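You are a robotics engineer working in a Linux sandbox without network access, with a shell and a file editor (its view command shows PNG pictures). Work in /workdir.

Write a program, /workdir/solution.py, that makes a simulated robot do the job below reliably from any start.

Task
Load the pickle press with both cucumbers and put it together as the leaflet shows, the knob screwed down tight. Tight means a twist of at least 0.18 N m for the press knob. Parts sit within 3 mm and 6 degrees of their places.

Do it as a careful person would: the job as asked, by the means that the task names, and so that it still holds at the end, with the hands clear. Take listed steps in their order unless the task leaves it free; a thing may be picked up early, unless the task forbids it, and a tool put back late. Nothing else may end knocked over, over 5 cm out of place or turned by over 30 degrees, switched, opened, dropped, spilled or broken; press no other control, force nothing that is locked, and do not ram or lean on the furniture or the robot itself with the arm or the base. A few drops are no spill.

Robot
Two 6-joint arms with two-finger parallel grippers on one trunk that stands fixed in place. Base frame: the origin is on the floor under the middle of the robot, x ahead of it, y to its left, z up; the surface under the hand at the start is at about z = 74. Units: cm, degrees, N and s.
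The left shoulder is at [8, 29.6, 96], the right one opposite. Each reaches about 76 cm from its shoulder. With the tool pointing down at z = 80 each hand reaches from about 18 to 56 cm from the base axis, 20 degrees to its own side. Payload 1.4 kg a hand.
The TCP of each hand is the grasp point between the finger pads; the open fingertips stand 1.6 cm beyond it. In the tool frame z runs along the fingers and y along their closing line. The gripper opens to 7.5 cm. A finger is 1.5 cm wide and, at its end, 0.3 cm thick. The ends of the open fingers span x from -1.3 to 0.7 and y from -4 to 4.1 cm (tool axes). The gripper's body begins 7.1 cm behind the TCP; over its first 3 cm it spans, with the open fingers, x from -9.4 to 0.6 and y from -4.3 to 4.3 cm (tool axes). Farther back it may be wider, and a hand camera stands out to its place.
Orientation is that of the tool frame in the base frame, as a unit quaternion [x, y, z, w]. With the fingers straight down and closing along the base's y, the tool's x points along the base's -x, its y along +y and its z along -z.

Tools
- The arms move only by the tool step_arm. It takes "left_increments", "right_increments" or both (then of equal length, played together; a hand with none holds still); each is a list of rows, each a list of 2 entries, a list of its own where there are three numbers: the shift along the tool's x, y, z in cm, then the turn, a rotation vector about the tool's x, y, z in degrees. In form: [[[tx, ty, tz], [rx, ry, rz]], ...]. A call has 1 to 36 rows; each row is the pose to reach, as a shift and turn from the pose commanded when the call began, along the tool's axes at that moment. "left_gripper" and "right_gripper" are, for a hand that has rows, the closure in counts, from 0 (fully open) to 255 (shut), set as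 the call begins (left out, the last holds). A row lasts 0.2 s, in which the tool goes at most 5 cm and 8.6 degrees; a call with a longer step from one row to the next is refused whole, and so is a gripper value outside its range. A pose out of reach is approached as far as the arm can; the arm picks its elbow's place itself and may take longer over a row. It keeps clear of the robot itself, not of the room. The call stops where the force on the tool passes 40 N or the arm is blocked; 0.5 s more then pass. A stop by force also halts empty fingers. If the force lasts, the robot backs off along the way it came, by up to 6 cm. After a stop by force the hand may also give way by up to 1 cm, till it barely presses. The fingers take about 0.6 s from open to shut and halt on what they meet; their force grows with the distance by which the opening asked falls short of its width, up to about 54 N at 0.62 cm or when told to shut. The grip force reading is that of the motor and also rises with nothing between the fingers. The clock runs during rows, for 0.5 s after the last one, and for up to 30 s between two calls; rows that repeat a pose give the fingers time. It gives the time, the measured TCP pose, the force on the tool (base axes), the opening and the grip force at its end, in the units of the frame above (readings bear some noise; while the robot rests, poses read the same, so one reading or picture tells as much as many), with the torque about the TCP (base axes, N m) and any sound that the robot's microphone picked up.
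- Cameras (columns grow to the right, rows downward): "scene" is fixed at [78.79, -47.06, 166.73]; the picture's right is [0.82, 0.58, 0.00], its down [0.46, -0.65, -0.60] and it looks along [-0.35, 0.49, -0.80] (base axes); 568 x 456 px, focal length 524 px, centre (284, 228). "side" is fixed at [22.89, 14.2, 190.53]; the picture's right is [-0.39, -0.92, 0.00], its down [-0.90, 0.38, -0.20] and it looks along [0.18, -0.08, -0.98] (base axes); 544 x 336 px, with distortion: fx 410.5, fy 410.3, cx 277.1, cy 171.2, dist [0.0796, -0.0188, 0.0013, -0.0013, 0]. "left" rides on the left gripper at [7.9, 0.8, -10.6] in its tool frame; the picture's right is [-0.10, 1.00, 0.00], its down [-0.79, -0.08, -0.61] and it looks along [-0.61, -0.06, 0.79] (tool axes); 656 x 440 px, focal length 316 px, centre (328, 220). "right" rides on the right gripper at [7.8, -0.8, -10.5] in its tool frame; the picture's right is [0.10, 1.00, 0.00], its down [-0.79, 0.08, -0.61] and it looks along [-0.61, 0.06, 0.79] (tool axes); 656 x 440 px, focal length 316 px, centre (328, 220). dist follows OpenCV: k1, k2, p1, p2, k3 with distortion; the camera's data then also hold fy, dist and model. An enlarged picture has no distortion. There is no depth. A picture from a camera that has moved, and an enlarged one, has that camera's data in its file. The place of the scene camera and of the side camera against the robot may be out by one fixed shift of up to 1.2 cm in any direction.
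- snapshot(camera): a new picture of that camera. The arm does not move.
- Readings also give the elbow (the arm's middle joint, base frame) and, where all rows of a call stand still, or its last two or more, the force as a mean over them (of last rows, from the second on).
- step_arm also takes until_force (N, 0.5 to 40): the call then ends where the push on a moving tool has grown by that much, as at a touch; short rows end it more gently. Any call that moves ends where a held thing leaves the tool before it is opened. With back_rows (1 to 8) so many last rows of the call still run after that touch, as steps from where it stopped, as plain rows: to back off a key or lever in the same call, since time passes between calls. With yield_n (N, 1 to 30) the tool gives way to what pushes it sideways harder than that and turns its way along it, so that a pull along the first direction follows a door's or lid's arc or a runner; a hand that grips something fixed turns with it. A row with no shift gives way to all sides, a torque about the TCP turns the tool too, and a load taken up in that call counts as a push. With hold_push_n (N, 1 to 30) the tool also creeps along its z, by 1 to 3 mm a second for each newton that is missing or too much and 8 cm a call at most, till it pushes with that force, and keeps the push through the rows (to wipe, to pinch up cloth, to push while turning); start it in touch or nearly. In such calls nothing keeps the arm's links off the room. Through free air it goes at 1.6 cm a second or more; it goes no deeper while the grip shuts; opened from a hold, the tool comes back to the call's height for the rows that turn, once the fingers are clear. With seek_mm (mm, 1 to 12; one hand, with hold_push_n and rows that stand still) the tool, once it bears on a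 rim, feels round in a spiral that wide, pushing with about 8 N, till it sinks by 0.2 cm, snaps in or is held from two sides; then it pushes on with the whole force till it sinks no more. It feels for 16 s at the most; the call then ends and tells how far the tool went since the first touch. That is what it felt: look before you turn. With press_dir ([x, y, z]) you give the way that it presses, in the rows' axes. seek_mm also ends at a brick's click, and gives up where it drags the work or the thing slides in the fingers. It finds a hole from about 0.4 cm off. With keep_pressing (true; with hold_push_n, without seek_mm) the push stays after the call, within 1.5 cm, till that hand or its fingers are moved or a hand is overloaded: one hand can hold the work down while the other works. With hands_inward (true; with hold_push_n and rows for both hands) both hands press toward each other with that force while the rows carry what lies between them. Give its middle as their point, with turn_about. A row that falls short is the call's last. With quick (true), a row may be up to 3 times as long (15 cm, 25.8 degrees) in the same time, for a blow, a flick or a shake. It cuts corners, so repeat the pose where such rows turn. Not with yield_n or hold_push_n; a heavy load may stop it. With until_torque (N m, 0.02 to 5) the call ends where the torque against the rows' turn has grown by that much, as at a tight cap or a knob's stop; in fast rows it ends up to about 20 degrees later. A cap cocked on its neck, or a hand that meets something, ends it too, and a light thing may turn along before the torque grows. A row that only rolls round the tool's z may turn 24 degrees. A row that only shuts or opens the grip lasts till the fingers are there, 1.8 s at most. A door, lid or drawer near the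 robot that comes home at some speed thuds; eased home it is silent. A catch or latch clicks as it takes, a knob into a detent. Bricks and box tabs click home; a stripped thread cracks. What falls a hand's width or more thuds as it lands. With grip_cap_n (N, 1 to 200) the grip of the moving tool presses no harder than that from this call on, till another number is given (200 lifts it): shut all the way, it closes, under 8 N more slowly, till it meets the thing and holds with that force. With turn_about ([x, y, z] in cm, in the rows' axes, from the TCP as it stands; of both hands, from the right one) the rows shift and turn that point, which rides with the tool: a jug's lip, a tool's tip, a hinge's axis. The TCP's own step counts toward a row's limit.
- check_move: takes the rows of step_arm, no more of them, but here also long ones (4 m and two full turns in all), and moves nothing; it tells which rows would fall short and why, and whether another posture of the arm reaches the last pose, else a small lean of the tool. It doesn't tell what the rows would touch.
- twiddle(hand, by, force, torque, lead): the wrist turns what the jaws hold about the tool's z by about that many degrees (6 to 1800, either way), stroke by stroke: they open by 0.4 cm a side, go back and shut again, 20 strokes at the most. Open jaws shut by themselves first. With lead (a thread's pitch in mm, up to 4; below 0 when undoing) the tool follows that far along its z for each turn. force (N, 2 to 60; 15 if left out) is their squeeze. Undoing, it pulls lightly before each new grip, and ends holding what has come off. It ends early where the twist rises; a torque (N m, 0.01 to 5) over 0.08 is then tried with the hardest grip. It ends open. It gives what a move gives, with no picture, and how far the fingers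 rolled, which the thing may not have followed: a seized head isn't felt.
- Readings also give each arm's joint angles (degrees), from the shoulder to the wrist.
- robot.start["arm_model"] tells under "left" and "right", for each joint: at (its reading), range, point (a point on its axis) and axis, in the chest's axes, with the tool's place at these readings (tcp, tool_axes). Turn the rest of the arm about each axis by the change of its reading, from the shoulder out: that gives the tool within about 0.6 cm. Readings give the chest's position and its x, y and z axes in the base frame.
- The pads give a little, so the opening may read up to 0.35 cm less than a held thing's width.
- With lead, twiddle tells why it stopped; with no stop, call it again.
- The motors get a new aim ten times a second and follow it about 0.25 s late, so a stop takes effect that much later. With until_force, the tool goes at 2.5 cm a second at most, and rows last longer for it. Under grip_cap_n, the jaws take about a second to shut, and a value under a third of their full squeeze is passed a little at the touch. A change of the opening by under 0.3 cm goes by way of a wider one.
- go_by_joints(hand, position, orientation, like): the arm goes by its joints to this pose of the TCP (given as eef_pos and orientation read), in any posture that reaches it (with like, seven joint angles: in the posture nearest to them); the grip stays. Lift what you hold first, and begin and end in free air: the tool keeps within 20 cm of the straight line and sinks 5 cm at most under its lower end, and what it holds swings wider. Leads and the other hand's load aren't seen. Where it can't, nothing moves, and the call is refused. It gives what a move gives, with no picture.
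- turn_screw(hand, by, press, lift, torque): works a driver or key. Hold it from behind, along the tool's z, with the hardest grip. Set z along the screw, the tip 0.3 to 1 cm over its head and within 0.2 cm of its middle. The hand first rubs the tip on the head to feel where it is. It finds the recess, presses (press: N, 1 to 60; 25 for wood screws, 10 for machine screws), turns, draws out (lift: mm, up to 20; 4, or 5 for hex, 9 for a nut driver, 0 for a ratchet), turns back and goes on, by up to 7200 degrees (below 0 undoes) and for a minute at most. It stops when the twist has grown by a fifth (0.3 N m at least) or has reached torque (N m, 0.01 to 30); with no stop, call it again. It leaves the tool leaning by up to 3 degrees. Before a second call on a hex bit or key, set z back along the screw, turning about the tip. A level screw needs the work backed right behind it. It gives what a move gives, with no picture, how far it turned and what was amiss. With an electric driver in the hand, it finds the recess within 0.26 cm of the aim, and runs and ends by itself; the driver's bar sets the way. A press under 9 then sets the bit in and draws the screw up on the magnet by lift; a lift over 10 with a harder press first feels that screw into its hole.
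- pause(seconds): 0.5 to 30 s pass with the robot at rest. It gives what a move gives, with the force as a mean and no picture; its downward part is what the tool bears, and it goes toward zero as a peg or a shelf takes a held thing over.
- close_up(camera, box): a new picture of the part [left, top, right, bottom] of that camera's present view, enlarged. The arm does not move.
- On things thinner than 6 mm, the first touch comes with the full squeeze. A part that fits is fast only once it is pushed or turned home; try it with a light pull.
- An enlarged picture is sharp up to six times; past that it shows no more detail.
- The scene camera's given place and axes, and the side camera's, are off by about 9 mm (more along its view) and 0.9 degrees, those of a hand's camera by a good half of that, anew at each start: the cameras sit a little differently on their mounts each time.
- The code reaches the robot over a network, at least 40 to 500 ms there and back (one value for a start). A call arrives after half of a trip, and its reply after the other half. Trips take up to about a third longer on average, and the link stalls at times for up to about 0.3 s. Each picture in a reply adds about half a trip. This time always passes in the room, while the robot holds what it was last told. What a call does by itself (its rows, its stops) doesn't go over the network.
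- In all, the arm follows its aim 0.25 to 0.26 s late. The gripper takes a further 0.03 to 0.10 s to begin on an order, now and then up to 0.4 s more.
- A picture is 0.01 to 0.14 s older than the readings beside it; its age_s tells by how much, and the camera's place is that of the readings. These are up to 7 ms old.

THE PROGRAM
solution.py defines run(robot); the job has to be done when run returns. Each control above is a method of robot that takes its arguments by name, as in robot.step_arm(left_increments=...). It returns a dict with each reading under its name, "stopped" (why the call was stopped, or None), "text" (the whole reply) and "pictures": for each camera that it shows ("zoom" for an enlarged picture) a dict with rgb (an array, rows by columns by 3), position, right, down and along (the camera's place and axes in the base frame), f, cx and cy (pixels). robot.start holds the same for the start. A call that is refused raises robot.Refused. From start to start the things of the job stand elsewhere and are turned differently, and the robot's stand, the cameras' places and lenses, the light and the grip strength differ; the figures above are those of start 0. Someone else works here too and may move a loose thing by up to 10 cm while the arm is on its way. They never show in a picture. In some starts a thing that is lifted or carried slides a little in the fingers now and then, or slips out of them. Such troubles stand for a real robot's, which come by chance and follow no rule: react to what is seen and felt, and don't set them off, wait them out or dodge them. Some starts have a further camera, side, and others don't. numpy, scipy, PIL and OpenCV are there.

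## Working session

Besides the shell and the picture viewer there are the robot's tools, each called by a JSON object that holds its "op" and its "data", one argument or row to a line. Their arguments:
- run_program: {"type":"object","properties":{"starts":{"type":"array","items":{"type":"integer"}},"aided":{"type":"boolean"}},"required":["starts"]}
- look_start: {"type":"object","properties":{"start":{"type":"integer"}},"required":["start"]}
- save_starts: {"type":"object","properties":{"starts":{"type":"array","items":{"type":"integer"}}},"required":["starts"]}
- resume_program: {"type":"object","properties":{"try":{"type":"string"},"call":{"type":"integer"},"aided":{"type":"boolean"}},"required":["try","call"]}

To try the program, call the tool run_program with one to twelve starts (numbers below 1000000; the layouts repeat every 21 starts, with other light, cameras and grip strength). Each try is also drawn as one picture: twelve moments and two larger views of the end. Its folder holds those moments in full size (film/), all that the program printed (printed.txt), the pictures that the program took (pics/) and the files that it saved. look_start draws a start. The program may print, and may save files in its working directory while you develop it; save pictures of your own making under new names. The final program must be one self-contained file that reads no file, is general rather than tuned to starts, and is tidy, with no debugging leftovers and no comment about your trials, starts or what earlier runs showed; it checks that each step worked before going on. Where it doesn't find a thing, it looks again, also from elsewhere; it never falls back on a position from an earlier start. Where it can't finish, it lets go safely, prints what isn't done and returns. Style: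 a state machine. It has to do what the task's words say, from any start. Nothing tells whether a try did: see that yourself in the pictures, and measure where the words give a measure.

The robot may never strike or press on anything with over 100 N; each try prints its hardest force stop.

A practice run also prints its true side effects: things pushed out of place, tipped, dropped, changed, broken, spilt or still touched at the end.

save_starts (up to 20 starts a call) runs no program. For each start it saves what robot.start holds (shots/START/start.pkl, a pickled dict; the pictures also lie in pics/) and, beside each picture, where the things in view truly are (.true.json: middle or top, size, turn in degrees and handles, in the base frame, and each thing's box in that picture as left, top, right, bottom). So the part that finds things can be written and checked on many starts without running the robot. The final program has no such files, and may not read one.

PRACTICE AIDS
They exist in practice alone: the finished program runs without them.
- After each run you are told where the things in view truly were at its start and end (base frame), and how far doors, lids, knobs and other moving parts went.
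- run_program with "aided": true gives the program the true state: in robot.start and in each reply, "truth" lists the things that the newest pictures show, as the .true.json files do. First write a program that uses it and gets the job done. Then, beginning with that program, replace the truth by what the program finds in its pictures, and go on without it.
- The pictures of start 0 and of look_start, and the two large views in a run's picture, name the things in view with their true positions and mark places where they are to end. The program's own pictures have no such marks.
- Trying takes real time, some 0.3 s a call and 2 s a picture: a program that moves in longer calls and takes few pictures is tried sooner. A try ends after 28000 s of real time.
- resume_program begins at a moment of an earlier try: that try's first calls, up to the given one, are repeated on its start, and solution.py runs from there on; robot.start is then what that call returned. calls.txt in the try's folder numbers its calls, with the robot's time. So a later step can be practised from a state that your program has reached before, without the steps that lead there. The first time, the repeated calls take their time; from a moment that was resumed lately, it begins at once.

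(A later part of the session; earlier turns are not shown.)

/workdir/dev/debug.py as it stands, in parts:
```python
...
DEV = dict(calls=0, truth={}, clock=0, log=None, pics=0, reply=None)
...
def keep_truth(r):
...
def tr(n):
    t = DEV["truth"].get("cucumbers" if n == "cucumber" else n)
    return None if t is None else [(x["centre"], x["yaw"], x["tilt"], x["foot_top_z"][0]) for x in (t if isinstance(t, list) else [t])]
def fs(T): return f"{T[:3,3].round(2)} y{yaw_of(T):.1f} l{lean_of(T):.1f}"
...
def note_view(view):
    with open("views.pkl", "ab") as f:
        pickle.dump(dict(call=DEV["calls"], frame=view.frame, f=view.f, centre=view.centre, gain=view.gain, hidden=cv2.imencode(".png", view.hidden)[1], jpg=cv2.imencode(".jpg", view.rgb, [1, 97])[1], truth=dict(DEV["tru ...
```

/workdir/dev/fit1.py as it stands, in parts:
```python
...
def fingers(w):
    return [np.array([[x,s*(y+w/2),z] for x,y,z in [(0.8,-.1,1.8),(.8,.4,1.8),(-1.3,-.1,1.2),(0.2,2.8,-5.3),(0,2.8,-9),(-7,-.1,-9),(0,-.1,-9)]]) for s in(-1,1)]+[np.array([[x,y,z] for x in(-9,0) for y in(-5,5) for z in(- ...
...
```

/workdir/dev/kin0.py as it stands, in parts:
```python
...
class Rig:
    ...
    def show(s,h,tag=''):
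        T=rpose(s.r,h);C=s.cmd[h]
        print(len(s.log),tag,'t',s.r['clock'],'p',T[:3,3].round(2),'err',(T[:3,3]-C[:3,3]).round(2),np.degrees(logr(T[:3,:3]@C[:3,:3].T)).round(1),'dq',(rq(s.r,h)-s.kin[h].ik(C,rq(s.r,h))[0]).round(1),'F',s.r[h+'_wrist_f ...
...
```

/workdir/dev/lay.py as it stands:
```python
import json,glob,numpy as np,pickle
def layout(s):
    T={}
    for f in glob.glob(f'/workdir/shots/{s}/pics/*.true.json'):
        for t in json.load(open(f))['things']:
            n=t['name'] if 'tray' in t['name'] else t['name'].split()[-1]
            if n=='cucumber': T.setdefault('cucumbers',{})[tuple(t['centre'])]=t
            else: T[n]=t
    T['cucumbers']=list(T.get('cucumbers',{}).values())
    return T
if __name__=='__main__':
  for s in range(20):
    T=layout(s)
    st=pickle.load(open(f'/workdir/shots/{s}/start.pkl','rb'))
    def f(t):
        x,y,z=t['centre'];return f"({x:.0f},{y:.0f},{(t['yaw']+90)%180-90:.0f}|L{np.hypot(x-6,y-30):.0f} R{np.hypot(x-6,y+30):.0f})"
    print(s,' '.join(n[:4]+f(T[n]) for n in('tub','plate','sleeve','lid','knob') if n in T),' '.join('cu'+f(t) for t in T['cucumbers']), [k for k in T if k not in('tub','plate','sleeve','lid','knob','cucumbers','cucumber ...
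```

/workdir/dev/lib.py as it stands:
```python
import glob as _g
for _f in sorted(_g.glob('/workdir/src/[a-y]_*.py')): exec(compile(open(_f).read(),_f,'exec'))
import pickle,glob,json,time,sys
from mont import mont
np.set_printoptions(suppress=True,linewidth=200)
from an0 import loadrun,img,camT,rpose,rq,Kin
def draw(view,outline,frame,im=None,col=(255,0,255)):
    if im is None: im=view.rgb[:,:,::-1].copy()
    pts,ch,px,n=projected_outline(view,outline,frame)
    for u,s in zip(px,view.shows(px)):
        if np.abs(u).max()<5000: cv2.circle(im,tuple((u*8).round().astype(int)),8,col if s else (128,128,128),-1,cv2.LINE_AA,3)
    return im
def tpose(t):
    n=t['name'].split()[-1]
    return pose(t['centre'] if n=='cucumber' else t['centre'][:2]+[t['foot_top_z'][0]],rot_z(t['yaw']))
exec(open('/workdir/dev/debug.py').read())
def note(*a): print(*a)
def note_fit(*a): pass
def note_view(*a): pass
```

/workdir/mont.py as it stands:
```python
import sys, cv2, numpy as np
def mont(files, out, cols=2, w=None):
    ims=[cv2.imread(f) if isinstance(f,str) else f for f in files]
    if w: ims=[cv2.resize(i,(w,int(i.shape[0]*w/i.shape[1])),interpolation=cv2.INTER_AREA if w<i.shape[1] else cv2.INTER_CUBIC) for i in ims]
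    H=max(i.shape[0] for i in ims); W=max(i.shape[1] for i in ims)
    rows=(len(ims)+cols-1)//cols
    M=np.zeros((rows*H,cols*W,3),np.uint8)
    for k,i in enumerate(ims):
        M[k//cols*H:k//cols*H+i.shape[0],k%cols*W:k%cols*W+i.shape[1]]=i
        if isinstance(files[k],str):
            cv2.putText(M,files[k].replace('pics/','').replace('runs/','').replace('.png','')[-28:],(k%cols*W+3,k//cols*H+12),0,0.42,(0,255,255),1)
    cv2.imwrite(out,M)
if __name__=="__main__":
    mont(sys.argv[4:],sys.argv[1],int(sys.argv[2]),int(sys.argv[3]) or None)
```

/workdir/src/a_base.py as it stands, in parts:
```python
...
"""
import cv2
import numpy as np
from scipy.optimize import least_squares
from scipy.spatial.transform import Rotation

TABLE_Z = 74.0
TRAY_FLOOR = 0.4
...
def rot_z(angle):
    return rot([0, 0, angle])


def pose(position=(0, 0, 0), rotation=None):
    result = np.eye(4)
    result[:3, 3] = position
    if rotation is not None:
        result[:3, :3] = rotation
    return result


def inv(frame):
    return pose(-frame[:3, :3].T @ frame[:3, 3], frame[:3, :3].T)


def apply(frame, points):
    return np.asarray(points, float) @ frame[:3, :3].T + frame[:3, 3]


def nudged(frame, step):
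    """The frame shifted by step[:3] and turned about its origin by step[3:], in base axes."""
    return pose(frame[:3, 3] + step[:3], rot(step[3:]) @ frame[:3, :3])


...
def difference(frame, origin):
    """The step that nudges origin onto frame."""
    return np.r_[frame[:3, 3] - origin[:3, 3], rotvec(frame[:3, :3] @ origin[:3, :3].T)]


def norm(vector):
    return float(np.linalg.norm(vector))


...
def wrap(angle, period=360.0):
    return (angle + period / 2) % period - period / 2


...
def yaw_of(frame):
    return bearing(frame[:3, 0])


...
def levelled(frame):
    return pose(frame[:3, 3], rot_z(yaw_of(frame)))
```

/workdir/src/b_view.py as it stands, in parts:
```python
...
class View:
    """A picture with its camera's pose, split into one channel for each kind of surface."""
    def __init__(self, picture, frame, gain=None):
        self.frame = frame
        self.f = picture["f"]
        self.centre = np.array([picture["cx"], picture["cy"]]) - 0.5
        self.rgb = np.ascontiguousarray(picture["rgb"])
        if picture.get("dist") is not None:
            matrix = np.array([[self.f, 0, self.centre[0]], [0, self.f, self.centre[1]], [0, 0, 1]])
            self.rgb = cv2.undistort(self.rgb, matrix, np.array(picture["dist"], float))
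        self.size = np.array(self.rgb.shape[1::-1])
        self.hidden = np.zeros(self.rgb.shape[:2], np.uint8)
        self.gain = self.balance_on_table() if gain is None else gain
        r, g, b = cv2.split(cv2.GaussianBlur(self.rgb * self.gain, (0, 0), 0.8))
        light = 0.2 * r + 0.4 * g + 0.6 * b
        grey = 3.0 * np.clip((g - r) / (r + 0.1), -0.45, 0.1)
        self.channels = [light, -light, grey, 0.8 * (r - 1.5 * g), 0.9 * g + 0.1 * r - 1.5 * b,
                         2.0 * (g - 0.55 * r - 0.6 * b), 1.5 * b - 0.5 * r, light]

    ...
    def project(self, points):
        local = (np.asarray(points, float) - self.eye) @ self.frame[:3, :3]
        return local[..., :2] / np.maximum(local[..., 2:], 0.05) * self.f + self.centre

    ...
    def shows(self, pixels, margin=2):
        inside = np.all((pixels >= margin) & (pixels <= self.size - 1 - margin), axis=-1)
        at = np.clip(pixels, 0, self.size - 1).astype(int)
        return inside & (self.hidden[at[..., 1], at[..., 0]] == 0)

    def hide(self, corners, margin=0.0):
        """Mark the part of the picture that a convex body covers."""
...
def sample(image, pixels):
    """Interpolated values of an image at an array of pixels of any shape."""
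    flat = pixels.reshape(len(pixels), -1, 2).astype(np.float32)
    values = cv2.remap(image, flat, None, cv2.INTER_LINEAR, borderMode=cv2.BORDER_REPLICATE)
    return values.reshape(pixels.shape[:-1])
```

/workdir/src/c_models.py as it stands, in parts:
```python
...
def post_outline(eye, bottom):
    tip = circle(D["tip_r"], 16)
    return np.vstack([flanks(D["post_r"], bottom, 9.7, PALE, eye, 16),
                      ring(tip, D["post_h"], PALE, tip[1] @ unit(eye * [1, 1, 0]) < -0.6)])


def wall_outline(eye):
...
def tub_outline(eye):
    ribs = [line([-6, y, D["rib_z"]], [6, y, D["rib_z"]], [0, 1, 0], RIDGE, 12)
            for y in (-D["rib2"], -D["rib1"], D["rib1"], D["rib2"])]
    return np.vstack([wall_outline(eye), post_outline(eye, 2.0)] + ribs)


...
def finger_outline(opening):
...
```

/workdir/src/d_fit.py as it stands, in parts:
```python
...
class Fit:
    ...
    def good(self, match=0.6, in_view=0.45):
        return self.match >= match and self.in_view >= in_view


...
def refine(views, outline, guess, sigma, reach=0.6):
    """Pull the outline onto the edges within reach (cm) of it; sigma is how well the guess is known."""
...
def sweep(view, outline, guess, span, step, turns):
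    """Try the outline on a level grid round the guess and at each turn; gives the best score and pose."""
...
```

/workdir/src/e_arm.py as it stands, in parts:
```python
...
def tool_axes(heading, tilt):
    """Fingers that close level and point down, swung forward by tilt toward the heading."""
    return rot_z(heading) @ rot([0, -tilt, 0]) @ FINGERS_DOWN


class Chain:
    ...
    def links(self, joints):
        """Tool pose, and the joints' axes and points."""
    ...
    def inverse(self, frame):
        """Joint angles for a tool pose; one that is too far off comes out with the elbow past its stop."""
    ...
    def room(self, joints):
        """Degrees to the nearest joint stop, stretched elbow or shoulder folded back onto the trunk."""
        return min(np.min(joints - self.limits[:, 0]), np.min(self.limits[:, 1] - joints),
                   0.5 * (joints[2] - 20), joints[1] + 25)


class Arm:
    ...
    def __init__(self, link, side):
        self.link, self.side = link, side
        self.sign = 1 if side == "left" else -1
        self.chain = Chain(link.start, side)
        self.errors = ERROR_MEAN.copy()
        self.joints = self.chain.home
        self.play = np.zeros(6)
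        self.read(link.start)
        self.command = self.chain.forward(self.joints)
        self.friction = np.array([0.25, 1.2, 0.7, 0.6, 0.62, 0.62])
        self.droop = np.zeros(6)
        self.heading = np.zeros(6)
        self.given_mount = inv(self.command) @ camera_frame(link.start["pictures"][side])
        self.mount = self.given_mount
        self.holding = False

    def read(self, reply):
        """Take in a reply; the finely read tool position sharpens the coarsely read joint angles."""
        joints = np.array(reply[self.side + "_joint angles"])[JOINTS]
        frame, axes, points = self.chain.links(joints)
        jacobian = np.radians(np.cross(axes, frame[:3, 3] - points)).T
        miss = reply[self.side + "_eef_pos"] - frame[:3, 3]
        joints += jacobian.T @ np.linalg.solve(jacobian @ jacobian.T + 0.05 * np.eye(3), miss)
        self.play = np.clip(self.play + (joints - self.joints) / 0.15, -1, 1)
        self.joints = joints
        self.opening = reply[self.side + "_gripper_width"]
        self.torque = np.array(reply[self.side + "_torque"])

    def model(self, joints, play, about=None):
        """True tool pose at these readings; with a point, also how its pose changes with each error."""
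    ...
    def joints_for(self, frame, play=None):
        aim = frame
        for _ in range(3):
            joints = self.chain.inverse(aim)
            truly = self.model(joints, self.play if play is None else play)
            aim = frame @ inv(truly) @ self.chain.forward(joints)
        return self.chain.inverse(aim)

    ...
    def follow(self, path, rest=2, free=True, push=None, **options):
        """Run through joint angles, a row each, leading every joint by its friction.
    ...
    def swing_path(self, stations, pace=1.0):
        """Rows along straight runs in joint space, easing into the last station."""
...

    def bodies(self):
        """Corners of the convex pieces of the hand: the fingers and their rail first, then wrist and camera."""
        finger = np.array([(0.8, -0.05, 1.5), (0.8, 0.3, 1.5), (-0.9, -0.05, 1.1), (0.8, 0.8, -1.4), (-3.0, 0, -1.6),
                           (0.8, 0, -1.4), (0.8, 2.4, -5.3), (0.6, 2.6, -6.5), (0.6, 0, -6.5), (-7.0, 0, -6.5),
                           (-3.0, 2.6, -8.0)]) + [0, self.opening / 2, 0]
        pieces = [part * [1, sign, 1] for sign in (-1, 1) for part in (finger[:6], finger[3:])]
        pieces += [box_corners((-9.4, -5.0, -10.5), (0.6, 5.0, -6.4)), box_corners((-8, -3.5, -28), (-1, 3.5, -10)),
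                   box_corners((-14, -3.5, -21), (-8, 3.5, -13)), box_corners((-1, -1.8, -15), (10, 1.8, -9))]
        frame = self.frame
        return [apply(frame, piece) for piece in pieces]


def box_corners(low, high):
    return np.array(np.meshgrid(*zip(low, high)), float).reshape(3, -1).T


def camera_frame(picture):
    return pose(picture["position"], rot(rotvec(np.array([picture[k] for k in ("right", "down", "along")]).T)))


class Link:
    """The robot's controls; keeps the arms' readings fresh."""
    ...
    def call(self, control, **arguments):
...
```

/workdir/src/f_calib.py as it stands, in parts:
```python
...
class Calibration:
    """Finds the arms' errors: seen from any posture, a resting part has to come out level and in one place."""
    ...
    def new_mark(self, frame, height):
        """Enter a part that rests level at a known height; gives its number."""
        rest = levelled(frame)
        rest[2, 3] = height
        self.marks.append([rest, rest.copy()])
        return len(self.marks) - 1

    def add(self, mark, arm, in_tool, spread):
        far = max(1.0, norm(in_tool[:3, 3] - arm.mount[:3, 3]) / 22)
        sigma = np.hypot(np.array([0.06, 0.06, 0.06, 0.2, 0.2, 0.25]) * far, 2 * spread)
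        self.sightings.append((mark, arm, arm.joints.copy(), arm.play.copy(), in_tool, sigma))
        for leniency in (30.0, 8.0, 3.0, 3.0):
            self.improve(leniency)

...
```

```bash
cd /workdir && cat > src/g_parts.py <<'E'


# ---------------------------------------------------------------- the parts, and searching for them

class Part:
    """A thing of the job: what it looks like, how it is gripped, and where it was last seen."""

    def __init__(self, name, outline, half_size, face, period, colour, colour_spread, grip, seat, foot=0.0):
        self.name, self.own_outline = name, outline
        self.half_size = np.array(half_size, float)
        self.face = face                    # height of the surface that shows its colour
        self.period = period                # the turn after which it looks the same; 0 if round
        self.colour, self.colour_spread = np.array(colour), np.array(colour_spread)
        self.width, self.grip_height, self.force = grip
        self.seat = pose(seat)              # its place in the tub's frame
        self.foot = foot                    # height of its origin over what it rests on
        self.frame = None
        self.mark = None
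        self.fitted = False

    def outline(self, eye):
        return self.own_outline(eye)

    def points(self, frame=None):
        return apply(self.frame if frame is None else frame, self.outline(np.array([20.0, 15.0, 30.0]))[:, :3])

    def turns(self, step, span=180.0):
        """Turns about the vertical that are worth telling apart, the smallest first."""
        turns = np.arange(-90, 90, step)
        return sorted((t for t in turns if abs(t) <= span and -self.period / 2 <= t < self.period / 2), key=abs) or [0]


class Tub(Part):
    """The tub, together with all that has been put into it."""

    def __init__(self):
        super().__init__("tub", None, (9.5, 6.75), 3.0, 180, (-0.15, -0.19, -0.1), (0.06, 0.07, 0.2),
                         (1.2, 7.6, 40), (0, 0, 0))
        self.contents = {}

    def outline(self, eye):
        inside = self.contents

        def of(name):
            seat = inside[name].seat
            rows = inside[name].outline(apply(inv(seat), eye))
            rows[:, :9] = (rows[:, :9].reshape(-1, 3) @ seat[:3, :3].T).reshape(-1, 9)
            rows[:, :3] += seat[:3, 3]
            return rows

        if "lid" in inside:
            lid = of("lid")
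            if "knob" in inside:
                return lid[np.linalg.norm(lid[:, :2], axis=1) > 3]
            return np.vstack([lid[np.linalg.norm(lid[:, :2], axis=1) > 3], post_outline(eye, 8.8)])
        if "sleeve" in inside:
            return np.vstack([wall_outline(eye), of("sleeve")])
        if "plate" in inside:
            return np.vstack([wall_outline(eye), post_outline(eye, 6.0)])
        return np.vstack([wall_outline(eye), post_outline(eye, 4.0)]) if inside else tub_outline(eye)


def make_parts():
    white, white_spread = (-0.1, -0.09, 0.2), (0.06, 0.07, 0.25)
    cucumbers = [Part(name, cucumber_outline, (7.8, 1.3), 0.3, 180, (0.2, -0.66, -0.73), (0.15, 0.3, 0.4),
                      (2.6, 0.3, 22), (0, y, 1.55), foot=1.3)
                 for name, y in (("first cucumber", 3.2), ("second cucumber", -3.2))]
    return [Tub(), *cucumbers,
            Part("plate", plate_outline, (8.7, 5.95), 0.4, 180, white, white_spread, (2.6, 1.9, 40), (0, 0, 2.85)),
            Part("sleeve", sleeve_outline, (1.2, 1.2), 1.6, 0, (-0.27, -0.95, -0.05), (0.12, 0.22, 0.4),
                 (2.4, 2.0, 30), (0, 0, 5.65)),
            Part("lid", lid_outline, (9.7, 6.95), 0.8, 180, (-1.2, -0.32, 0.05), (0.25, 0.2, 0.4),
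                 (4.0, 1.95, 45), (0, 0, 5.35)),
            Part("knob", knob_outline, (2.3, 2.3), 3.0, 60, white, white_spread, (4.5, 2.3, 30), (0, 0, 8.45))]


MAP_STEP = 0.4
MAP_CELLS = np.stack(np.meshgrid(np.arange(14, 86, MAP_STEP), np.arange(-62, 74, MAP_STEP), indexing="ij"), axis=-1)


def likeness(view, z, colour, spread):
    """A map of the table, as seen at the height z: how like the colour each cell is, and which cells show."""
    pixels = view.project(np.dstack([MAP_CELLS, np.full(MAP_CELLS.shape[:2], z)]))
    shown = view.shows(pixels)
    r, g, b = (np.log(sample(plane, pixels) + 0.03) for plane in view.planes)
    distance = (np.dstack([g - r, b - g, np.maximum(r, g)]) - colour) / spread
    return (np.exp(-0.5 * np.sum(distance ** 2, axis=2)) * shown).astype(np.float32), shown


def colour_spots(view, part, count=5):
    """Poses at which the picture has a patch of the part's colour, size and shape."""
    z = TABLE_Z + 0.2 + part.foot
    alike, _ = likeness(view, z + part.face, part.colour, part.colour_spread)
    extent = np.ceil((norm(part.half_size) + 3) / MAP_STEP)
    offsets = np.moveaxis(np.mgrid[-extent:extent + 1, -extent:extent + 1], 0, -1) * MAP_STEP
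    turns = part.turns(10) if part.period == 180 else [0]
    responses = []
    for turn in turns:
        beyond = np.max(np.abs(offsets @ rot_z(turn)[:2, :2]) - part.half_size, axis=2)
        inner, outer = beyond < 0, (beyond > 0.8) & (beyond < 2.2)
        responses.append(cv2.filter2D(alike, -1, inner / inner.sum() - outer / outer.sum()))
    response, best_turn = np.max(responses, axis=0), np.argmax(responses, axis=0)
    spots = []
    while len(spots) < count and response.max() > 0.15:
        cell = np.unravel_index(response.argmax(), response.shape)
        spots.append(pose([*MAP_CELLS[cell], z], rot_z(turns[best_turn[cell]])))
        local = (MAP_CELLS - MAP_CELLS[cell]) @ spots[-1][:2, :2]
        response[np.all(np.abs(local) < part.half_size + 1.0, axis=2)] = 0
    return spots


def fit_near(view, part, guess, sigma, span=1.2, turn=6.0):
    """Fit a part that lies within about span cm and turn degrees of the guess."""
    turns = part.turns(10) if part.period < 180 else part.turns(3, turn)
    _, frame = sweep(view, part.outline, guess, span, max(0.2, span / 6), turns)
    frame = refine([view], part.outline, frame, sigma, 0.4 + 0.6 * sigma[2]).frame
    frame = nudged(guess, difference(frame, guess) * [1, 1, 0, 0, 0, 1]) if sigma[2] < 0.5 else frame
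    return refine([view], part.outline, frame, sigma, 0.3 + 0.2 * sigma[2])


def search(view, part, sigma):
    """All fits of the part anywhere on the table, the best first."""
    fits = [fit_near(view, part, spot, sigma, 2.0 if part.period == 180 else 1.2) for spot in colour_spots(view, part)]
    return sorted((fit for fit in fits if fit.good()), key=lambda fit: -fit.match * fit.in_view)
E
./py - <<'E'
import re
s=open('/workdir/src/b_view.py').read()
s=s.replace("r, g, b = cv2.split(cv2.GaussianBlur(self.rgb * self.gain, (0, 0), 0.8))","r, g, b = self.planes = cv2.split(cv2.GaussianBlur(self.rgb * self.gain, (0, 0), 0.8))")
open('/workdir/src/b_view.py','w').write(s)
E
cat > dev/srch.py <<'E'
from lib import *
from lay import layout
P=make_parts();t0=time.time()
for s in range(20):
    T=layout(s);st=pickle.load(open(f'shots/{s}/start.pkl','rb'))
    for cam in('scene','side'):
        p=st['pictures'][cam];v=View(p,camera_frame(p));o=''
        for part in P[:2]+P[3:]:
            n=part.name.split()[-1];tt=T['cucumbers'] if n=='cucumber' else [T[n]]
            F=search(v,part,[1,1,.4,.5,.5,5])
            o+=f' {n[:3]}:'
            for f in F:
                d=min(norm((f.frame-tpose(t))[:2,3]) for t in tt)
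                o+=(f'{f.match:.2f},' if d<3.5 else f'X{f.match:.2f}@{f.frame[0,3]:.0f},')
        print(s,cam,o)
print(time.time()-t0)
E
./py dev/srch.py
```

```text
0 scene  tub:0.79, cuc:0.98,0.94,X0.64@56, pla:1.00,X0.68@83, sle:0.81, lid:0.84, kno:0.94,
0 side  tub:0.80, cuc:1.00,1.00, pla:0.85, sle:0.89, lid:0.83, kno:1.00,X0.71@56,X0.70@55,X0.67@70,
1 scene  tub:0.85, cuc:1.00,1.00,X0.67@57, pla:1.00, sle:0.89, lid:0.90, kno:1.00,
1 side  tub:0.96, cuc:1.00,1.00, pla:1.00, sle:0.86, lid: kno:X0.76@58,X0.66@70,X0.64@70,
2 scene  tub:0.79, cuc:1.00,1.00,X0.70@58,X0.68@56, pla:1.00, sle:1.00, lid:0.94, kno:1.00,
2 side  tub:0.85, cuc:1.00,1.00,0.77,X0.73@49, pla: sle:0.73,0.73, lid:0.89, kno:1.00,X0.65@71,X0.61@72,
3 scene  tub:0.80, cuc:1.00,1.00,0.76,0.65, pla:1.00, sle:1.00, lid:0.94, kno:1.00,X0.63@45,
3 side  tub: cuc:1.00,1.00,X0.66@60,X0.61@49, pla:1.00, sle:0.67,0.67, lid: kno:X0.71@60,X0.71@71,
4 scene  tub:0.81, cuc:0.74,0.63, pla:0.95, sle:0.78, lid:0.84, kno:0.82,
4 side  tub:0.92, cuc:1.00,1.00,X0.67@47, pla:1.00, sle:0.68, lid:0.87, kno:1.00,X0.65@71,X0.63@72,
5 scene  tub:0.77, cuc:1.00, pla:1.00, sle:0.83, lid:0.86, kno:0.95,
5 side  tub:0.82, cuc:1.00,1.00,0.78,X0.75@43, pla:X0.61@87, sle:0.76,0.76, lid:0.88, kno:1.00,X0.68@65,X0.67@67,
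6 scene  tub:0.68, cuc:1.00,1.00,0.72,X0.65@53, pla:1.00, sle:0.80,0.80, lid: kno:
6 side  tub:0.86, cuc:1.00,1.00,0.68,X0.62@53, pla:1.00, sle:0.79,X0.69@86, lid:0.68, kno:1.00,X0.64@68,
7 scene  tub:0.84, cuc:1.00,1.00, pla:1.00, sle:0.89, lid:0.98, kno:0.75,X0.68@59,X0.63@47,
7 side  tub:0.80, cuc:1.00,X0.63@57, pla:X0.62@86, sle:0.79, lid:0.64, kno:1.00,X0.69@59,X0.64@71,
8 scene  tub:0.66, cuc:0.96, pla: sle:X0.68@49,X0.68@49, lid:0.84, kno:X0.90@57,
8 side  tub:0.93, cuc:1.00,1.00, pla:1.00, sle:0.84, lid:0.81, kno:1.00,
9 scene  tub:X0.67@49, cuc:X0.93@51,X0.93@52,X0.60@55, pla:X0.61@50, sle:X0.85@52, lid: kno:
9 side  tub:0.89, cuc:0.98,0.94,X0.61@48, pla:1.00,X0.62@85, sle:0.82, lid:0.87, kno:1.00,X0.65@69,
10 scene  tub:0.92, cuc: pla: sle:0.90,0.90, lid:0.95, kno:1.00,
10 side  tub:0.88, cuc:1.00,1.00,0.60, pla:1.00, sle:0.83, lid: kno:1.00,X0.73@59,X0.64@72,
11 scene  tub:0.91, cuc: pla: sle:0.86,0.86, lid:0.70, kno:0.76,
11 side  tub:0.69, cuc:1.00,1.00,X0.72@50,X0.72@51, pla:1.00, sle:0.71, lid:0.89, kno:1.00,X0.67@60,X0.61@61,
12 scene  tub:0.84, cuc:1.00,1.00,X0.70@54,X0.64@52, pla:1.00, sle:0.85,0.85, lid:0.87, kno:1.00,X0.65@52,
12 side  tub:0.87, cuc:1.00,1.00,X0.69@45,X0.63@42, pla:1.00, sle:0.77,0.77,X0.67@83, lid:0.78, kno:1.00,X0.64@64,
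13 scene  tub:0.94, cuc:1.00,X0.98@53,0.83,0.60, pla:0.93, sle:0.85,0.85, lid:0.64, kno:X0.68@57,X0.62@45,
13 side  tub:0.98, cuc:1.00,1.00, pla:1.00, sle:0.80,X0.68@85, lid:0.81, kno:1.00,X0.70@65,
14 scene  tub:X0.85@56, cuc:X1.00@57,X1.00@57,X0.66@61,X0.66@61, pla:X1.00@60, sle:X0.83@56,X0.83@56, lid: kno:1.00,
14 side  tub:0.90, cuc:1.00,1.00,X0.67@50,X0.66@50, pla:1.00, sle:0.71, lid:1.00, kno:1.00,X0.67@77,X0.64@77,
15 scene  tub:0.83, cuc:1.00,0.91, pla:1.00, sle:0.80, lid:0.71, kno:0.68,
15 side  tub:0.89, cuc:1.00,1.00,X0.62@53,X0.61@54, pla:1.00, sle:0.80,0.80, lid: kno:X0.77@65,X0.72@75,X0.62@76,
16 scene  tub:0.82, cuc:1.00,0.94,X0.70@55,X0.60@58, pla:1.00,X0.65@78,X0.63@84, sle:0.85, lid:0.88, kno:0.96,
16 side  tub:0.92, cuc:1.00,0.98,X0.66@48, pla:1.00, sle:X0.64@87, lid:0.66, kno:1.00,X0.63@57,
17 scene  tub: cuc:0.96,0.64,0.61, pla:1.00, sle:0.85, lid:0.89, kno:0.85,
17 side  tub:0.90, cuc:1.00,1.00, pla:1.00, sle:0.71,0.71, lid:0.85, kno:1.00,X0.69@60,
18 scene  tub:0.82, cuc:0.94,0.83,X0.66@56, pla:0.99, sle:0.85, lid:1.00, kno:1.00,X0.61@75,
18 side  tub:0.97, cuc:1.00,1.00,X0.66@54,X0.63@46, pla:1.00, sle:0.80, lid:0.67, kno:1.00,X0.76@70,
19 scene  tub:0.94, cuc:0.75,X0.65@57, pla:0.97, sle:0.79,0.79, lid: kno:0.75,
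19 side  tub: cuc:1.00,1.00,X0.66@48, pla:0.79, sle: lid:1.00, kno:1.00,X0.77@59,X0.71@71,X0.65@70,
63.2677047252655
```

```bash
cd /workdir && ./py - <<'E'
s=open('/workdir/src/g_parts.py').read()
s=s.replace('''    """Poses at which the picture has a patch of the part's colour, size and shape."""''','''    """Patches of the part's colour, size and shape in the picture, as (how clear, pose)."""''')
s=s.replace('''    while len(spots) < count and response.max() > 0.15:
        cell = np.unravel_index(response.argmax(), response.shape)
        spots.append(pose([*MAP_CELLS[cell], z], rot_z(turns[best_turn[cell]])))
        local = (MAP_CELLS - MAP_CELLS[cell]) @ spots[-1][:2, :2]
''','''    while len(spots) < count and response.max() > 0.15:
        cell = np.unravel_index(response.argmax(), response.shape)
        spot = pose([*MAP_CELLS[cell], z], rot_z(turns[best_turn[cell]]))
        spots.append((response[cell], spot))
        local = (MAP_CELLS - MAP_CELLS[cell]) @ spot[:2, :2]
''')
s=s[:s.index('def search(')]+'''def search(view, part, sigma):
    """Fits of the part anywhere on the table, as (score, fit)."""
    found = []
    for clearness, spot in colour_spots(view, part):
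        fit = fit_near(view, part, spot, sigma, 2.0 if part.period == 180 else 1.2)
        contrast, _ = sweep(view, part.outline, fit.frame, 0, 0.25, [0])
        if fit.good():
            found.append((clearness * contrast * fit.match * fit.in_view, fit))
    return sorted(found, key=lambda entry: -entry[0])
'''
open('/workdir/src/g_parts.py','w').write(s)
s=open('/workdir/dev/srch.py').read()
s=s.replace("for f in F","for sc,f in F").replace("f.match:.2f","sc:.2f")
open('/workdir/dev/srch.py','w').write(s)
E
./py dev/srch.py
```

```text
0 scene  tub:0.25, cuc:0.46,0.43,X0.09@56, pla:0.83,X0.08@83, sle:0.22, lid:0.57, kno:0.57,
0 side  tub:0.28, cuc:0.53,0.52, pla:0.51, sle:0.29, lid:0.58, kno:0.59,X0.34@70,X0.28@55,X0.24@56,
1 scene  tub:0.37, cuc:0.58,0.58,X0.09@57, pla:0.84, sle:0.37, lid:0.69, kno:0.69,
1 side  tub:0.42, cuc:0.61,0.54, pla:0.88, sle:0.41, lid: kno:X0.32@70,X0.30@70,X0.28@58,
2 scene  tub:0.25, cuc:0.39,0.34,X0.08@58,X0.07@56, pla:0.77, sle:0.36, lid:0.66, kno:0.64,
2 side  tub:0.31, cuc:0.61,0.58,0.12,X0.12@49, pla: sle:0.25,0.08, lid:0.67, kno:0.74,X0.31@72,X0.25@71,
3 scene  tub:0.28, cuc:0.61,0.58,0.12,0.10, pla:0.79, sle:0.47, lid:0.71, kno:0.76,X0.17@45,
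3 side  tub: cuc:0.55,0.53,X0.08@60,X0.08@49, pla:0.88, sle:0.22,0.06, lid: kno:X0.34@71,X0.27@60,
4 scene  tub:0.34, cuc:0.27,0.20, pla:0.73, sle:0.24, lid:0.58, kno:0.62,
4 side  tub:0.51, cuc:0.59,0.56,X0.11@47, pla:0.85, sle:0.24, lid:0.67, kno:0.75,X0.36@71,X0.33@72,
5 scene  tub:0.25, cuc:0.36, pla:0.76, sle:0.26, lid:0.61, kno:0.58,
5 side  tub:0.31, cuc:0.57,0.54,X0.12@43,0.12, pla:X0.14@87, sle:0.23,0.06, lid:0.69, kno:0.72,X0.35@67,X0.28@65,
6 scene  tub:0.18, cuc:0.61,0.54,0.11,X0.09@53, pla:0.84, sle:0.29,0.08, lid: kno:
6 side  tub:0.43, cuc:0.58,0.50,0.10,X0.08@53, pla:0.90, sle:0.27,X0.14@86, lid:0.53, kno:0.79,X0.33@68,
7 scene  tub:0.33, cuc:0.51,0.50, pla:0.72, sle:0.38, lid:0.76, kno:0.48,X0.24@59,X0.19@47,
7 side  tub:0.35, cuc:0.54,X0.08@57, pla:X0.16@86, sle:0.29, lid:0.45, kno:0.81,X0.30@71,X0.26@59,
8 scene  tub:0.22, cuc:0.46, pla: sle:X0.22@49,X0.08@49, lid:0.62, kno:X0.65@57,
8 side  tub:0.57, cuc:0.60,0.58, pla:0.90, sle:0.28, lid:0.62, kno:0.82,
9 scene  tub:X0.17@49, cuc:X0.29@51,X0.24@52,X0.05@55, pla:X0.26@50, sle:X0.28@52, lid: kno:
9 side  tub:0.55, cuc:0.46,0.39,X0.07@48, pla:0.70,X0.17@85, sle:0.21, lid:0.68, kno:0.81,X0.34@69,
10 scene  tub:0.34, cuc: pla: sle:0.30,0.12, lid:0.74, kno:0.78,
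10 side  tub:0.47, cuc:0.56,0.52,0.09, pla:0.92, sle:0.32, lid: kno:0.75,X0.29@72,X0.29@59,
11 scene  tub:0.37, cuc: pla: sle:0.24,0.11, lid:0.46, kno:0.63,
11 side  tub:0.29, cuc:0.53,0.53,X0.11@51,X0.10@50, pla:0.73, sle:0.16, lid:0.59, kno:0.59,X0.20@60,X0.17@61,
12 scene  tub:0.32, cuc:0.53,0.52,X0.09@54,X0.09@52, pla:0.81, sle:0.38,0.09, lid:0.69, kno:0.74,X0.18@52,
12 side  tub:0.49, cuc:0.61,0.56,X0.09@42,X0.09@45, pla:0.80, sle:0.25,X0.20@83,0.12, lid:0.60, kno:0.77,X0.32@64,
13 scene  tub:0.38, cuc:0.64,X0.59@53,0.15,0.09, pla:0.83, sle:0.30,0.09, lid:0.42, kno:X0.26@57,X0.16@45,
13 side  tub:0.56, cuc:0.53,0.50, pla:0.85, sle:X0.22@85,0.22, lid:0.63, kno:0.70,X0.30@65,
14 scene  tub:X0.33@56, cuc:X0.65@57,X0.58@57,X0.11@61,X0.10@61, pla:X0.90@60, sle:X0.26@56,X0.12@56, lid: kno:0.84,
14 side  tub:0.46, cuc:0.53,0.49,X0.09@50,X0.08@50, pla:0.89, sle:0.23, lid:0.74, kno:0.72,X0.33@77,X0.30@77,
15 scene  tub:0.28, cuc:0.42,0.32, pla:0.69, sle:0.25, lid:0.52, kno:0.46,
15 side  tub:0.45, cuc:0.53,0.50,X0.08@53,X0.07@54, pla:0.87, sle:0.25,0.07, lid: kno:X0.39@75,X0.31@65,X0.29@76,
16 scene  tub:0.35, cuc:0.53,0.42,X0.09@55,X0.07@58, pla:0.85,X0.14@78,X0.13@84, sle:0.39, lid:0.67, kno:0.78,
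16 side  tub:0.50, cuc:0.56,0.49,X0.09@48, pla:0.93, sle:X0.06@87, lid:0.35, kno:0.78,X0.22@57,
17 scene  tub: cuc:0.40,0.15,0.07, pla:0.86, sle:0.31, lid:0.63, kno:0.46,
17 side  tub:0.40, cuc:0.59,0.58, pla:0.90, sle:0.23,0.07, lid:0.58, kno:0.64,X0.22@60,
18 scene  tub:0.23, cuc:0.40,0.26,X0.07@56, pla:0.75, sle:0.31, lid:0.65, kno:0.80,X0.19@75,
18 side  tub:0.57, cuc:0.50,0.42,X0.09@54,X0.07@46, pla:0.94, sle:0.27, lid:0.47, kno:0.82,X0.39@70,
19 scene  tub:0.32, cuc:0.20,X0.06@57, pla:0.73, sle:0.24,0.14, lid: kno:0.35,
19 side  tub: cuc:0.51,0.48,X0.09@48, pla:0.34, sle: lid:0.71, kno:0.75,X0.35@71,X0.27@70,X0.25@59,
78.0743637084961
```

```bash
cd /workdir && ./py - <<'E'
s=open('/workdir/src/e_arm.py').read()
s=s.replace('''        self.given_mount = inv(self.command) @ camera_frame(link.start["pictures"][side])''','''        self.given_mount = inv(self.chain.tool) @ camera_frame(link.start["pictures"][side])''')
s=s.replace('''        joints += jacobian.T @ np.linalg.solve(jacobian @ jacobian.T + 0.05 * np.eye(3), miss)
        self.play = np.clip(self.play + (joints - self.joints) / 0.15, -1, 1)
        self.joints = joints
        self.opening = reply[self.side + "_gripper_width"]
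        self.torque = np.array(reply[self.side + "_torque"])
''','''        self.note_joints(joints + jacobian.T @ np.linalg.solve(jacobian @ jacobian.T + 0.05 * np.eye(3), miss))
        self.opening = reply[self.side + "_gripper_width"]
        self.torque = np.array(reply[self.side + "_torque"])

    def note_joints(self, joints):
        self.play = np.clip(self.play + (joints - self.joints) / 0.15, -1, 1)
        self.joints = joints
''')
a=s.index('    def bodies(self):');b=s.index('def box_corners')
s=s[:a]+'''    def bodies(self, joints=None):
        """Corners of the convex pieces of the hand and the arm."""
        joints = self.joints if joints is None else joints
        frame, points = self.model(joints, self.play), self.chain.links(joints)[2]
        limb = box_corners((-4, -4, -4), (4, 4, 4))
        return ([apply(frame, piece) for piece in hand_pieces(self.opening)]
                + [np.vstack([points[k] + limb, points[k + 1] + limb]) for k in (1, 2)])


def hand_pieces(opening):
    """Corners of the hand's convex pieces in the tool frame: four of the fingers, their rail, wrist and camera."""
    finger = np.array([(0.8, -0.05, 1.5), (0.8, 0.3, 1.5), (-0.9, -0.05, 1.1), (0.8, 0.8, -1.4), (-3.0, 0, -1.6),
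                       (0.8, 0, -1.4), (0.8, 2.4, -5.3), (0.6, 2.6, -6.5), (0.6, 0, -6.5), (-7.0, 0, -6.5),
                       (-3.0, 2.6, -8.0)]) + [0, opening / 2, 0]
    return [part * [1, sign, 1] for sign in (-1, 1) for part in (finger[:6], finger[3:])] + [
        box_corners((-9.4, -5.0, -10.5), (0.6, 5.0, -6.4)), box_corners((-8, -3.5, -28), (-1, 3.5, -10)),
        box_corners((-14, -3.5, -21), (-8, 3.5, -13)), box_corners((-1, -2.2, -15), (10, 2.2, -9.3))]


'''+s[b:]
open('/workdir/src/e_arm.py','w').write(s)
s=open('/workdir/src/g_parts.py').read()
s=s.replace("np.arange(14, 86, MAP_STEP)","np.arange(14, 82, MAP_STEP)")
open('/workdir/src/g_parts.py','w').write(s)
s=open('/workdir/src/a_base.py').read()
s=s.replace("from scipy.optimize import least_squares\n","from scipy.spatial import ConvexHull\n").replace("import cv2\n","from functools import lru_cache\nfrom itertools import product\n\nimport cv2\n")
open('/workdir/src/a_base.py','w').write(s)
E
cat > src/h_eyes.py <<'E'


# ---------------------------------------------------------------- looking

RESTING = np.array([1.0, 1.0, 0.25, 0.5, 0.5, 5.0])
ON_TABLE = np.array([1.0, 1.0, 0.1, 0.3, 0.3, 5.0])
ANYHOW = np.array([2.0, 2.0, 2.0, 4.0, 4.0, 6.0])
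FINGER_GAUGE = np.array([-0.09, 0.0, 0.12])


class Eyes:
    """Takes pictures, finds the parts in them, and lets each sighting better the arms' calibration."""

    def __init__(self, link):
        self.link, self.arms = link, link.arms
        self.calibration = Calibration(self.arms.values())
        self.gains = {}

    def view_of(self, camera, picture, gain=None):
        own = self.arms.get(camera)
        frame = camera_frame(picture)
        if own:
            own.note_joints(own.chain.inverse(frame @ inv(own.given_mount)))
            frame = own.frame @ own.mount
        view = View(picture, frame, gain)
        view.camera, view.posture = camera, own and (own.joints, own.play)
        self.gains[camera] = view.gain
        for arm in self.arms.values():
            for body in arm.bodies()[:5 if arm is own else None]:
                view.hide(body, 0.08 if arm is own else 0.3)
        note_view(view)
        return view

    def refresh(self, view):
        """Bring a hand camera's view up to the newest calibration."""
        if view.posture:
            arm = self.arms[view.camera]
            view.frame = arm.model(*view.posture) @ arm.mount

    def snapshot(self, camera):
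        return self.view_of(camera, self.link.call("snapshot", camera=camera)["pictures"][camera])

    def close_up(self, arm, points, margin):
        """An enlarged picture from the arm's camera of these points and margin cm around them."""
        lens = self.link.start["pictures"][arm.side]
        size = np.array(lens["rgb"].shape[1::-1])
        local = apply(inv(arm.frame @ arm.mount), points)
        depth = np.maximum(local[:, 2:], 2.0)
        pixels = local[:, :2] / depth * lens["f"] + [lens["cx"], lens["cy"]]
        pad = margin * lens["f"] / depth
        low, high = np.clip((pixels - pad).min(axis=0), 0, size), np.clip((pixels + pad).max(axis=0), 0, size)
        half = size * max(np.max((high - low) / size), 0.22) / 2
        middle = np.clip((low + high) / 2, half, size - half)
        box = np.r_[middle - half, middle + half].round().astype(int).tolist()
        picture = self.link.call("close_up", camera=arm.side, box=box)["pictures"]["zoom"]
        return self.view_of(arm.side, picture, self.gains[arm.side])

    def find_mount(self, arm):
        """Find how the camera sits on the hand from where it sees the fingers."""
        picture = self.link.call("snapshot", camera=arm.side)["pictures"][arm.side]
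        gain = self.view_of(arm.side, picture).gain
        views = [View(shot, arm.given_mount, gain) for shot in (picture, self.link.start["pictures"][arm.side])]
        rows = finger_outline(arm.opening)
        rows[:, :3] += FINGER_GAUGE
        _, guess = max((sweep(views[0], lambda eye: rows, pose([0, 0, z]), 1.2, 0.15, [0]) for z in (-0.8, 0, 0.8)),
                       key=lambda entry: entry[0])
        fit = refine(views, lambda eye: rows, guess, [0.6, 0.6, 0.6, 0.4, 0.4, 0.4], 0.4)
        note_fit("fingers", views[0], lambda eye: rows, fit)
        if fit.good(0.4):
            arm.mount = inv(fit.frame) @ arm.given_mount

    def learn(self, view, part, frame):
        """Enter a hand camera's sighting of a wide, resting part into the calibration."""
        arm = self.arms[view.camera]
        fit = refine([view], part.outline, frame, ANYHOW / 2, 0.15)
        if not fit.good(0.65, 0.6):
            return
        if part.mark is None:
            on_tray = part.name != "tub" and not part.handled
            part.mark = self.calibration.new_mark(fit.frame, TABLE_Z + TRAY_FLOOR * on_tray)
        note("   learn", view.camera, part.name, difference(fit.frame, self.calibration.marks[part.mark][1]).round(2), fit.spread.round(2))
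        self.calibration.add(part.mark, arm, view.posture, arm.mount @ inv(view.frame) @ fit.frame, fit.spread)
        self.refresh(view)

    def sight(self, arm, part, cover=None, others=()):
        """Find a resting part from where the arm stands, also if it has been shifted; tells whether it was found.

        cover gives the points of a held thing that is in the way, others the places of look-alikes.
        """
        sigma = ON_TABLE if part.name == "tub" else RESTING
        guess = part.frame
        for again in (False, True):
            view = self.close_up(arm, part.points(guess), 1.8)
            if cover is not None:
                view.hide(cover, 0.15)
            fit = fit_near(view, part, guess, sigma)
            note_fit(part.name, view, part.outline, fit)
            if fit.good(0.6, 0.35):
                step = difference(fit.frame, part.frame)
                if norm(step[:2]) > 0.6 or abs(step[5]) > 1.5:
                    part.mark, part.handled = None, True
                in_camera = inv(view.frame) @ fit.frame
                if part.name == "tub" or part.mark is not None:
                    self.learn(view, part, fit.frame)
                part.frame = levelled(view.frame @ in_camera)
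                note("  sight", part.name, fs(part.frame), "truth", tr(part.name.split()[-1]))
                return True
            if again:
                break
            view = self.snapshot(arm.side)
            if cover is not None:
                view.hide(cover, 0.15)
            guess = find_shifted(view, part, sigma, others)
            if guess is None:
                break
        return False

    def in_hand(self, arm, part, held):
        """The held part's pose in the tool frame, as its hand's camera shows it; None if it doesn't."""
        guess = arm.frame @ held
        view = self.close_up(arm, part.points(guess), 1.0)
        fit = refine([view], part.outline, guess, [0.3, 0.3, 0.2, 1.5, 1.5, 3.0], 0.5)
        fit = refine([view], part.outline, fit.frame, [0.3, 0.3, 0.2, 1.5, 1.5, 3.0], 0.2)
        note_fit("held " + part.name, view, part.outline, fit)
        note("  in hand", difference(fit.frame, guess).round(2), "truth", tr(part.name.split()[-1]))
        return arm.mount @ inv(view.frame) @ fit.frame if fit.good(0.55, 0.15) else None


def find_shifted(view, part, sigma, others=()):
    """Where a part has got to within a hand's width of its last place; None if the view doesn't show it."""
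    fits = [fit for score, fit in search(view, part, sigma) if score > part.least_score]
    if part.name == "tub":
        _, guess = sweep(view, part.outline, part.frame, 11, 0.5, part.turns(5, 30))
        fits.append(fit_near(view, part, guess, sigma))
    fits = [fit for fit in fits if fit.good(0.6, 0.35) and norm((fit.frame - part.frame)[:2, 3]) < 16
            and all(norm((fit.frame - other)[:2, 3]) > 2 for other in others)]
    if not fits:
        return None
    frame = max(fits, key=lambda fit: fit.match * np.sqrt(fit.in_view)).frame
    turn = wrap(yaw_of(frame) - yaw_of(part.frame), part.period or 1e-3)
    return pose(frame[:3, 3], rot_z(yaw_of(part.frame) + turn))


def likely_places(views, part):
    """Places at which the views show the part, the best attested first."""
    groups = []
    for view in sorted(views, key=lambda view: not view.posture):
        for score, fit in search(view, part, RESTING * (1 if view.posture else 1.6)):
            if score > part.least_score:
                reach = 2.0 if view.posture else 2.6
                group = next((g for g in groups if norm((g[1] - fit.frame)[:2, 3]) < reach), None)
                if group is None:
                    groups.append([score, levelled(fit.frame)])
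                else:
                    group[0] += score
    note("  places", part.name, [(round(g[0], 2), fs(g[1])) for g in sorted(groups, key=lambda g: -g[0])], tr(part.name.split()[-1]))
    return [frame for _, frame in sorted(groups, key=lambda group: -group[0])]


def bare_table(views):
    """A map of how far, in cm, each cell is from anything that isn't bare table."""
    votes, count = 0, 0
    for view in views:
        alike, shown = likeness(view, TABLE_Z, (-0.28, -0.39, 0.0), (0.09, 0.12, 0.35))
        weight = shown * (1.0 if view.posture else 0.4)
        votes, count = votes + weight * (alike > 0.3), count + weight
    bare = cv2.medianBlur((votes > 0.45 * count).astype(np.uint8), 5)
    return cv2.distanceTransform(np.pad(bare, 1), cv2.DIST_L2, 5)[1:-1, 1:-1] * MAP_STEP
E
./py - <<'E'
s=open('/workdir/src/f_calib.py').read()
s=s.replace("def add(self, mark, arm, in_tool, spread):","def add(self, mark, arm, posture, in_tool, spread):").replace("(mark, arm, arm.joints.copy(), arm.play.copy(), in_tool, sigma)","(mark, arm, *posture, in_tool, sigma)")
open('/workdir/src/f_calib.py','w').write(s)
s=open('/workdir/src/g_parts.py').read()
s=s.replace("        self.fitted = False\n","        self.handled = False\n        self.least_score = dict(knob=0.42, plate=0.3, lid=0.25).get(name, 0.15)\n")
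open('/workdir/src/g_parts.py','w').write(s)
s=open('/workdir/dev/debug.py').read()
s=s.replace('dict(call=DEV["calls"],','dict(call=DEV["calls"], camera=view.camera, posture=view.posture,')
open('/workdir/dev/debug.py','w').write(s)
E
cat > build.sh <<'E'
#!/bin/bash
# usage: build.sh [test file]
cd /workdir; cat src/[a-y]_*.py dev/debug.py "$@" > solution.py; python3 -m py_compile solution.py && wc -l solution.py
E
chmod +x build.sh
cat > dev/t1.py <<'E'

SURVEY = [((30, 34, 102), 10, 10), ((28, 20, 102), -25, 14), ((42, 14, 98), 30, 0), ((32, 16, 99), -75, 5)]
def run(robot):
    link = Link(robot); eyes = Eyes(link); parts = make_parts(); P = {p.name: p for p in parts}
    keep_truth(robot.start)
    def go(arm, pos, heading, tilt):
        j = arm.joints_for(pose(np.array(pos) * [1, arm.sign, 1], tool_axes(heading * arm.sign, tilt)))
        arm.follow(arm.swing_path([j]))
        note("go", arm.side, j.round(1), (arm.joints - j).round(2), round(arm.chain.room(j), 1))
    views = []
    for arm in link.arms.values(): go(arm, (26, 42, 98), 30, 0)
    views += [eyes.snapshot(c) for c in robot.start["pictures"] if c not in link.arms]
    for arm in link.arms.values():
        for k, st in enumerate(SURVEY):
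            go(arm, *st)
            if k == 0: eyes.find_mount(arm)
            v = eyes.snapshot(arm.side); views.append(v)
            for n in ("lid", "plate", "tub"):
                F = search(v, P[n], ANYHOW)
                if F and F[0][0] > P[n].least_score:
                    note_fit(f"{n}", v, P[n].outline, F[0][1])
                    eyes.learn(v, P[n], F[0][1].frame)
        go(arm, (26, 42, 98), 30, 0)
        note(arm.errors.round(2))
    for v in views: eyes.refresh(v)
    for n in ("lid", "plate", "tub"): note("MARK", n, fs(eyes.calibration.marks[P[n].mark][1]), tr(n))
    for p in parts[:2] + parts[3:]: likely_places(views, p)
    cv2.imwrite("bare.png", np.clip(bare_table(views) * 30, 0, 255).astype(np.uint8)[::-1, ::-1])
E
./build.sh dev/t1.py; ./py - <<'E'
from lib import *
class R: pass
r=R();r.start=pickle.load(open('shots/0/start.pkl','rb'))
L=Link(r);a=L.arms['left']
for pos,h,t in [((30, 34, 102), 10, 10), ((28, 20, 102), -25, 14), ((42, 14, 98), 30, 0), ((32, 16, 99), -75, 5),((26,42,98),30,0),((22,30,78),0,0),((18,30,90),0,20)]:
    F=pose(pos,tool_axes(h,t));j=a.joints_for(F);print(j.round(1),a.chain.room(j),difference(a.model(j,a.play),F).round(2))
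E
```

```text
1170 solution.py
[-9.6 -5.4 99.2 75.6 90.1  0.5] 12.382406632556751 [ 0. -0.  0. -0.  0.  0.]
[ 24.4  -9.4 102.8  72.   89.9  -0.5] 15.595983206613028 [-0. -0. -0.  0.  0.  0.]
[19.1 35.1 57.7 86.5 90.  49.1] 1.4718087011809757 [ 0.  0.  0.  0.  0. -0.]
[ 32.1   8.3  92.1  75.3  86.6 -42.7] 12.678822234961842 [ 0.  0. -0.  0.  0.  0.]
[-30.9   0.9 103.2  75.4  90.   -0.8] 12.609523461058416 [ 0. -0.  0. -0.  0.  0.]
[ -0.1   6.9 149.6  23.1  90.   -0. ] 25.39000685979653 [ 0. -0.  0. -0.  0.  0.]
[ -0.1 -47.  150.2  56.3  90.   -0.1] -22.046022238531037 [ 0. -0. -0. -0.  0.  0.]
```

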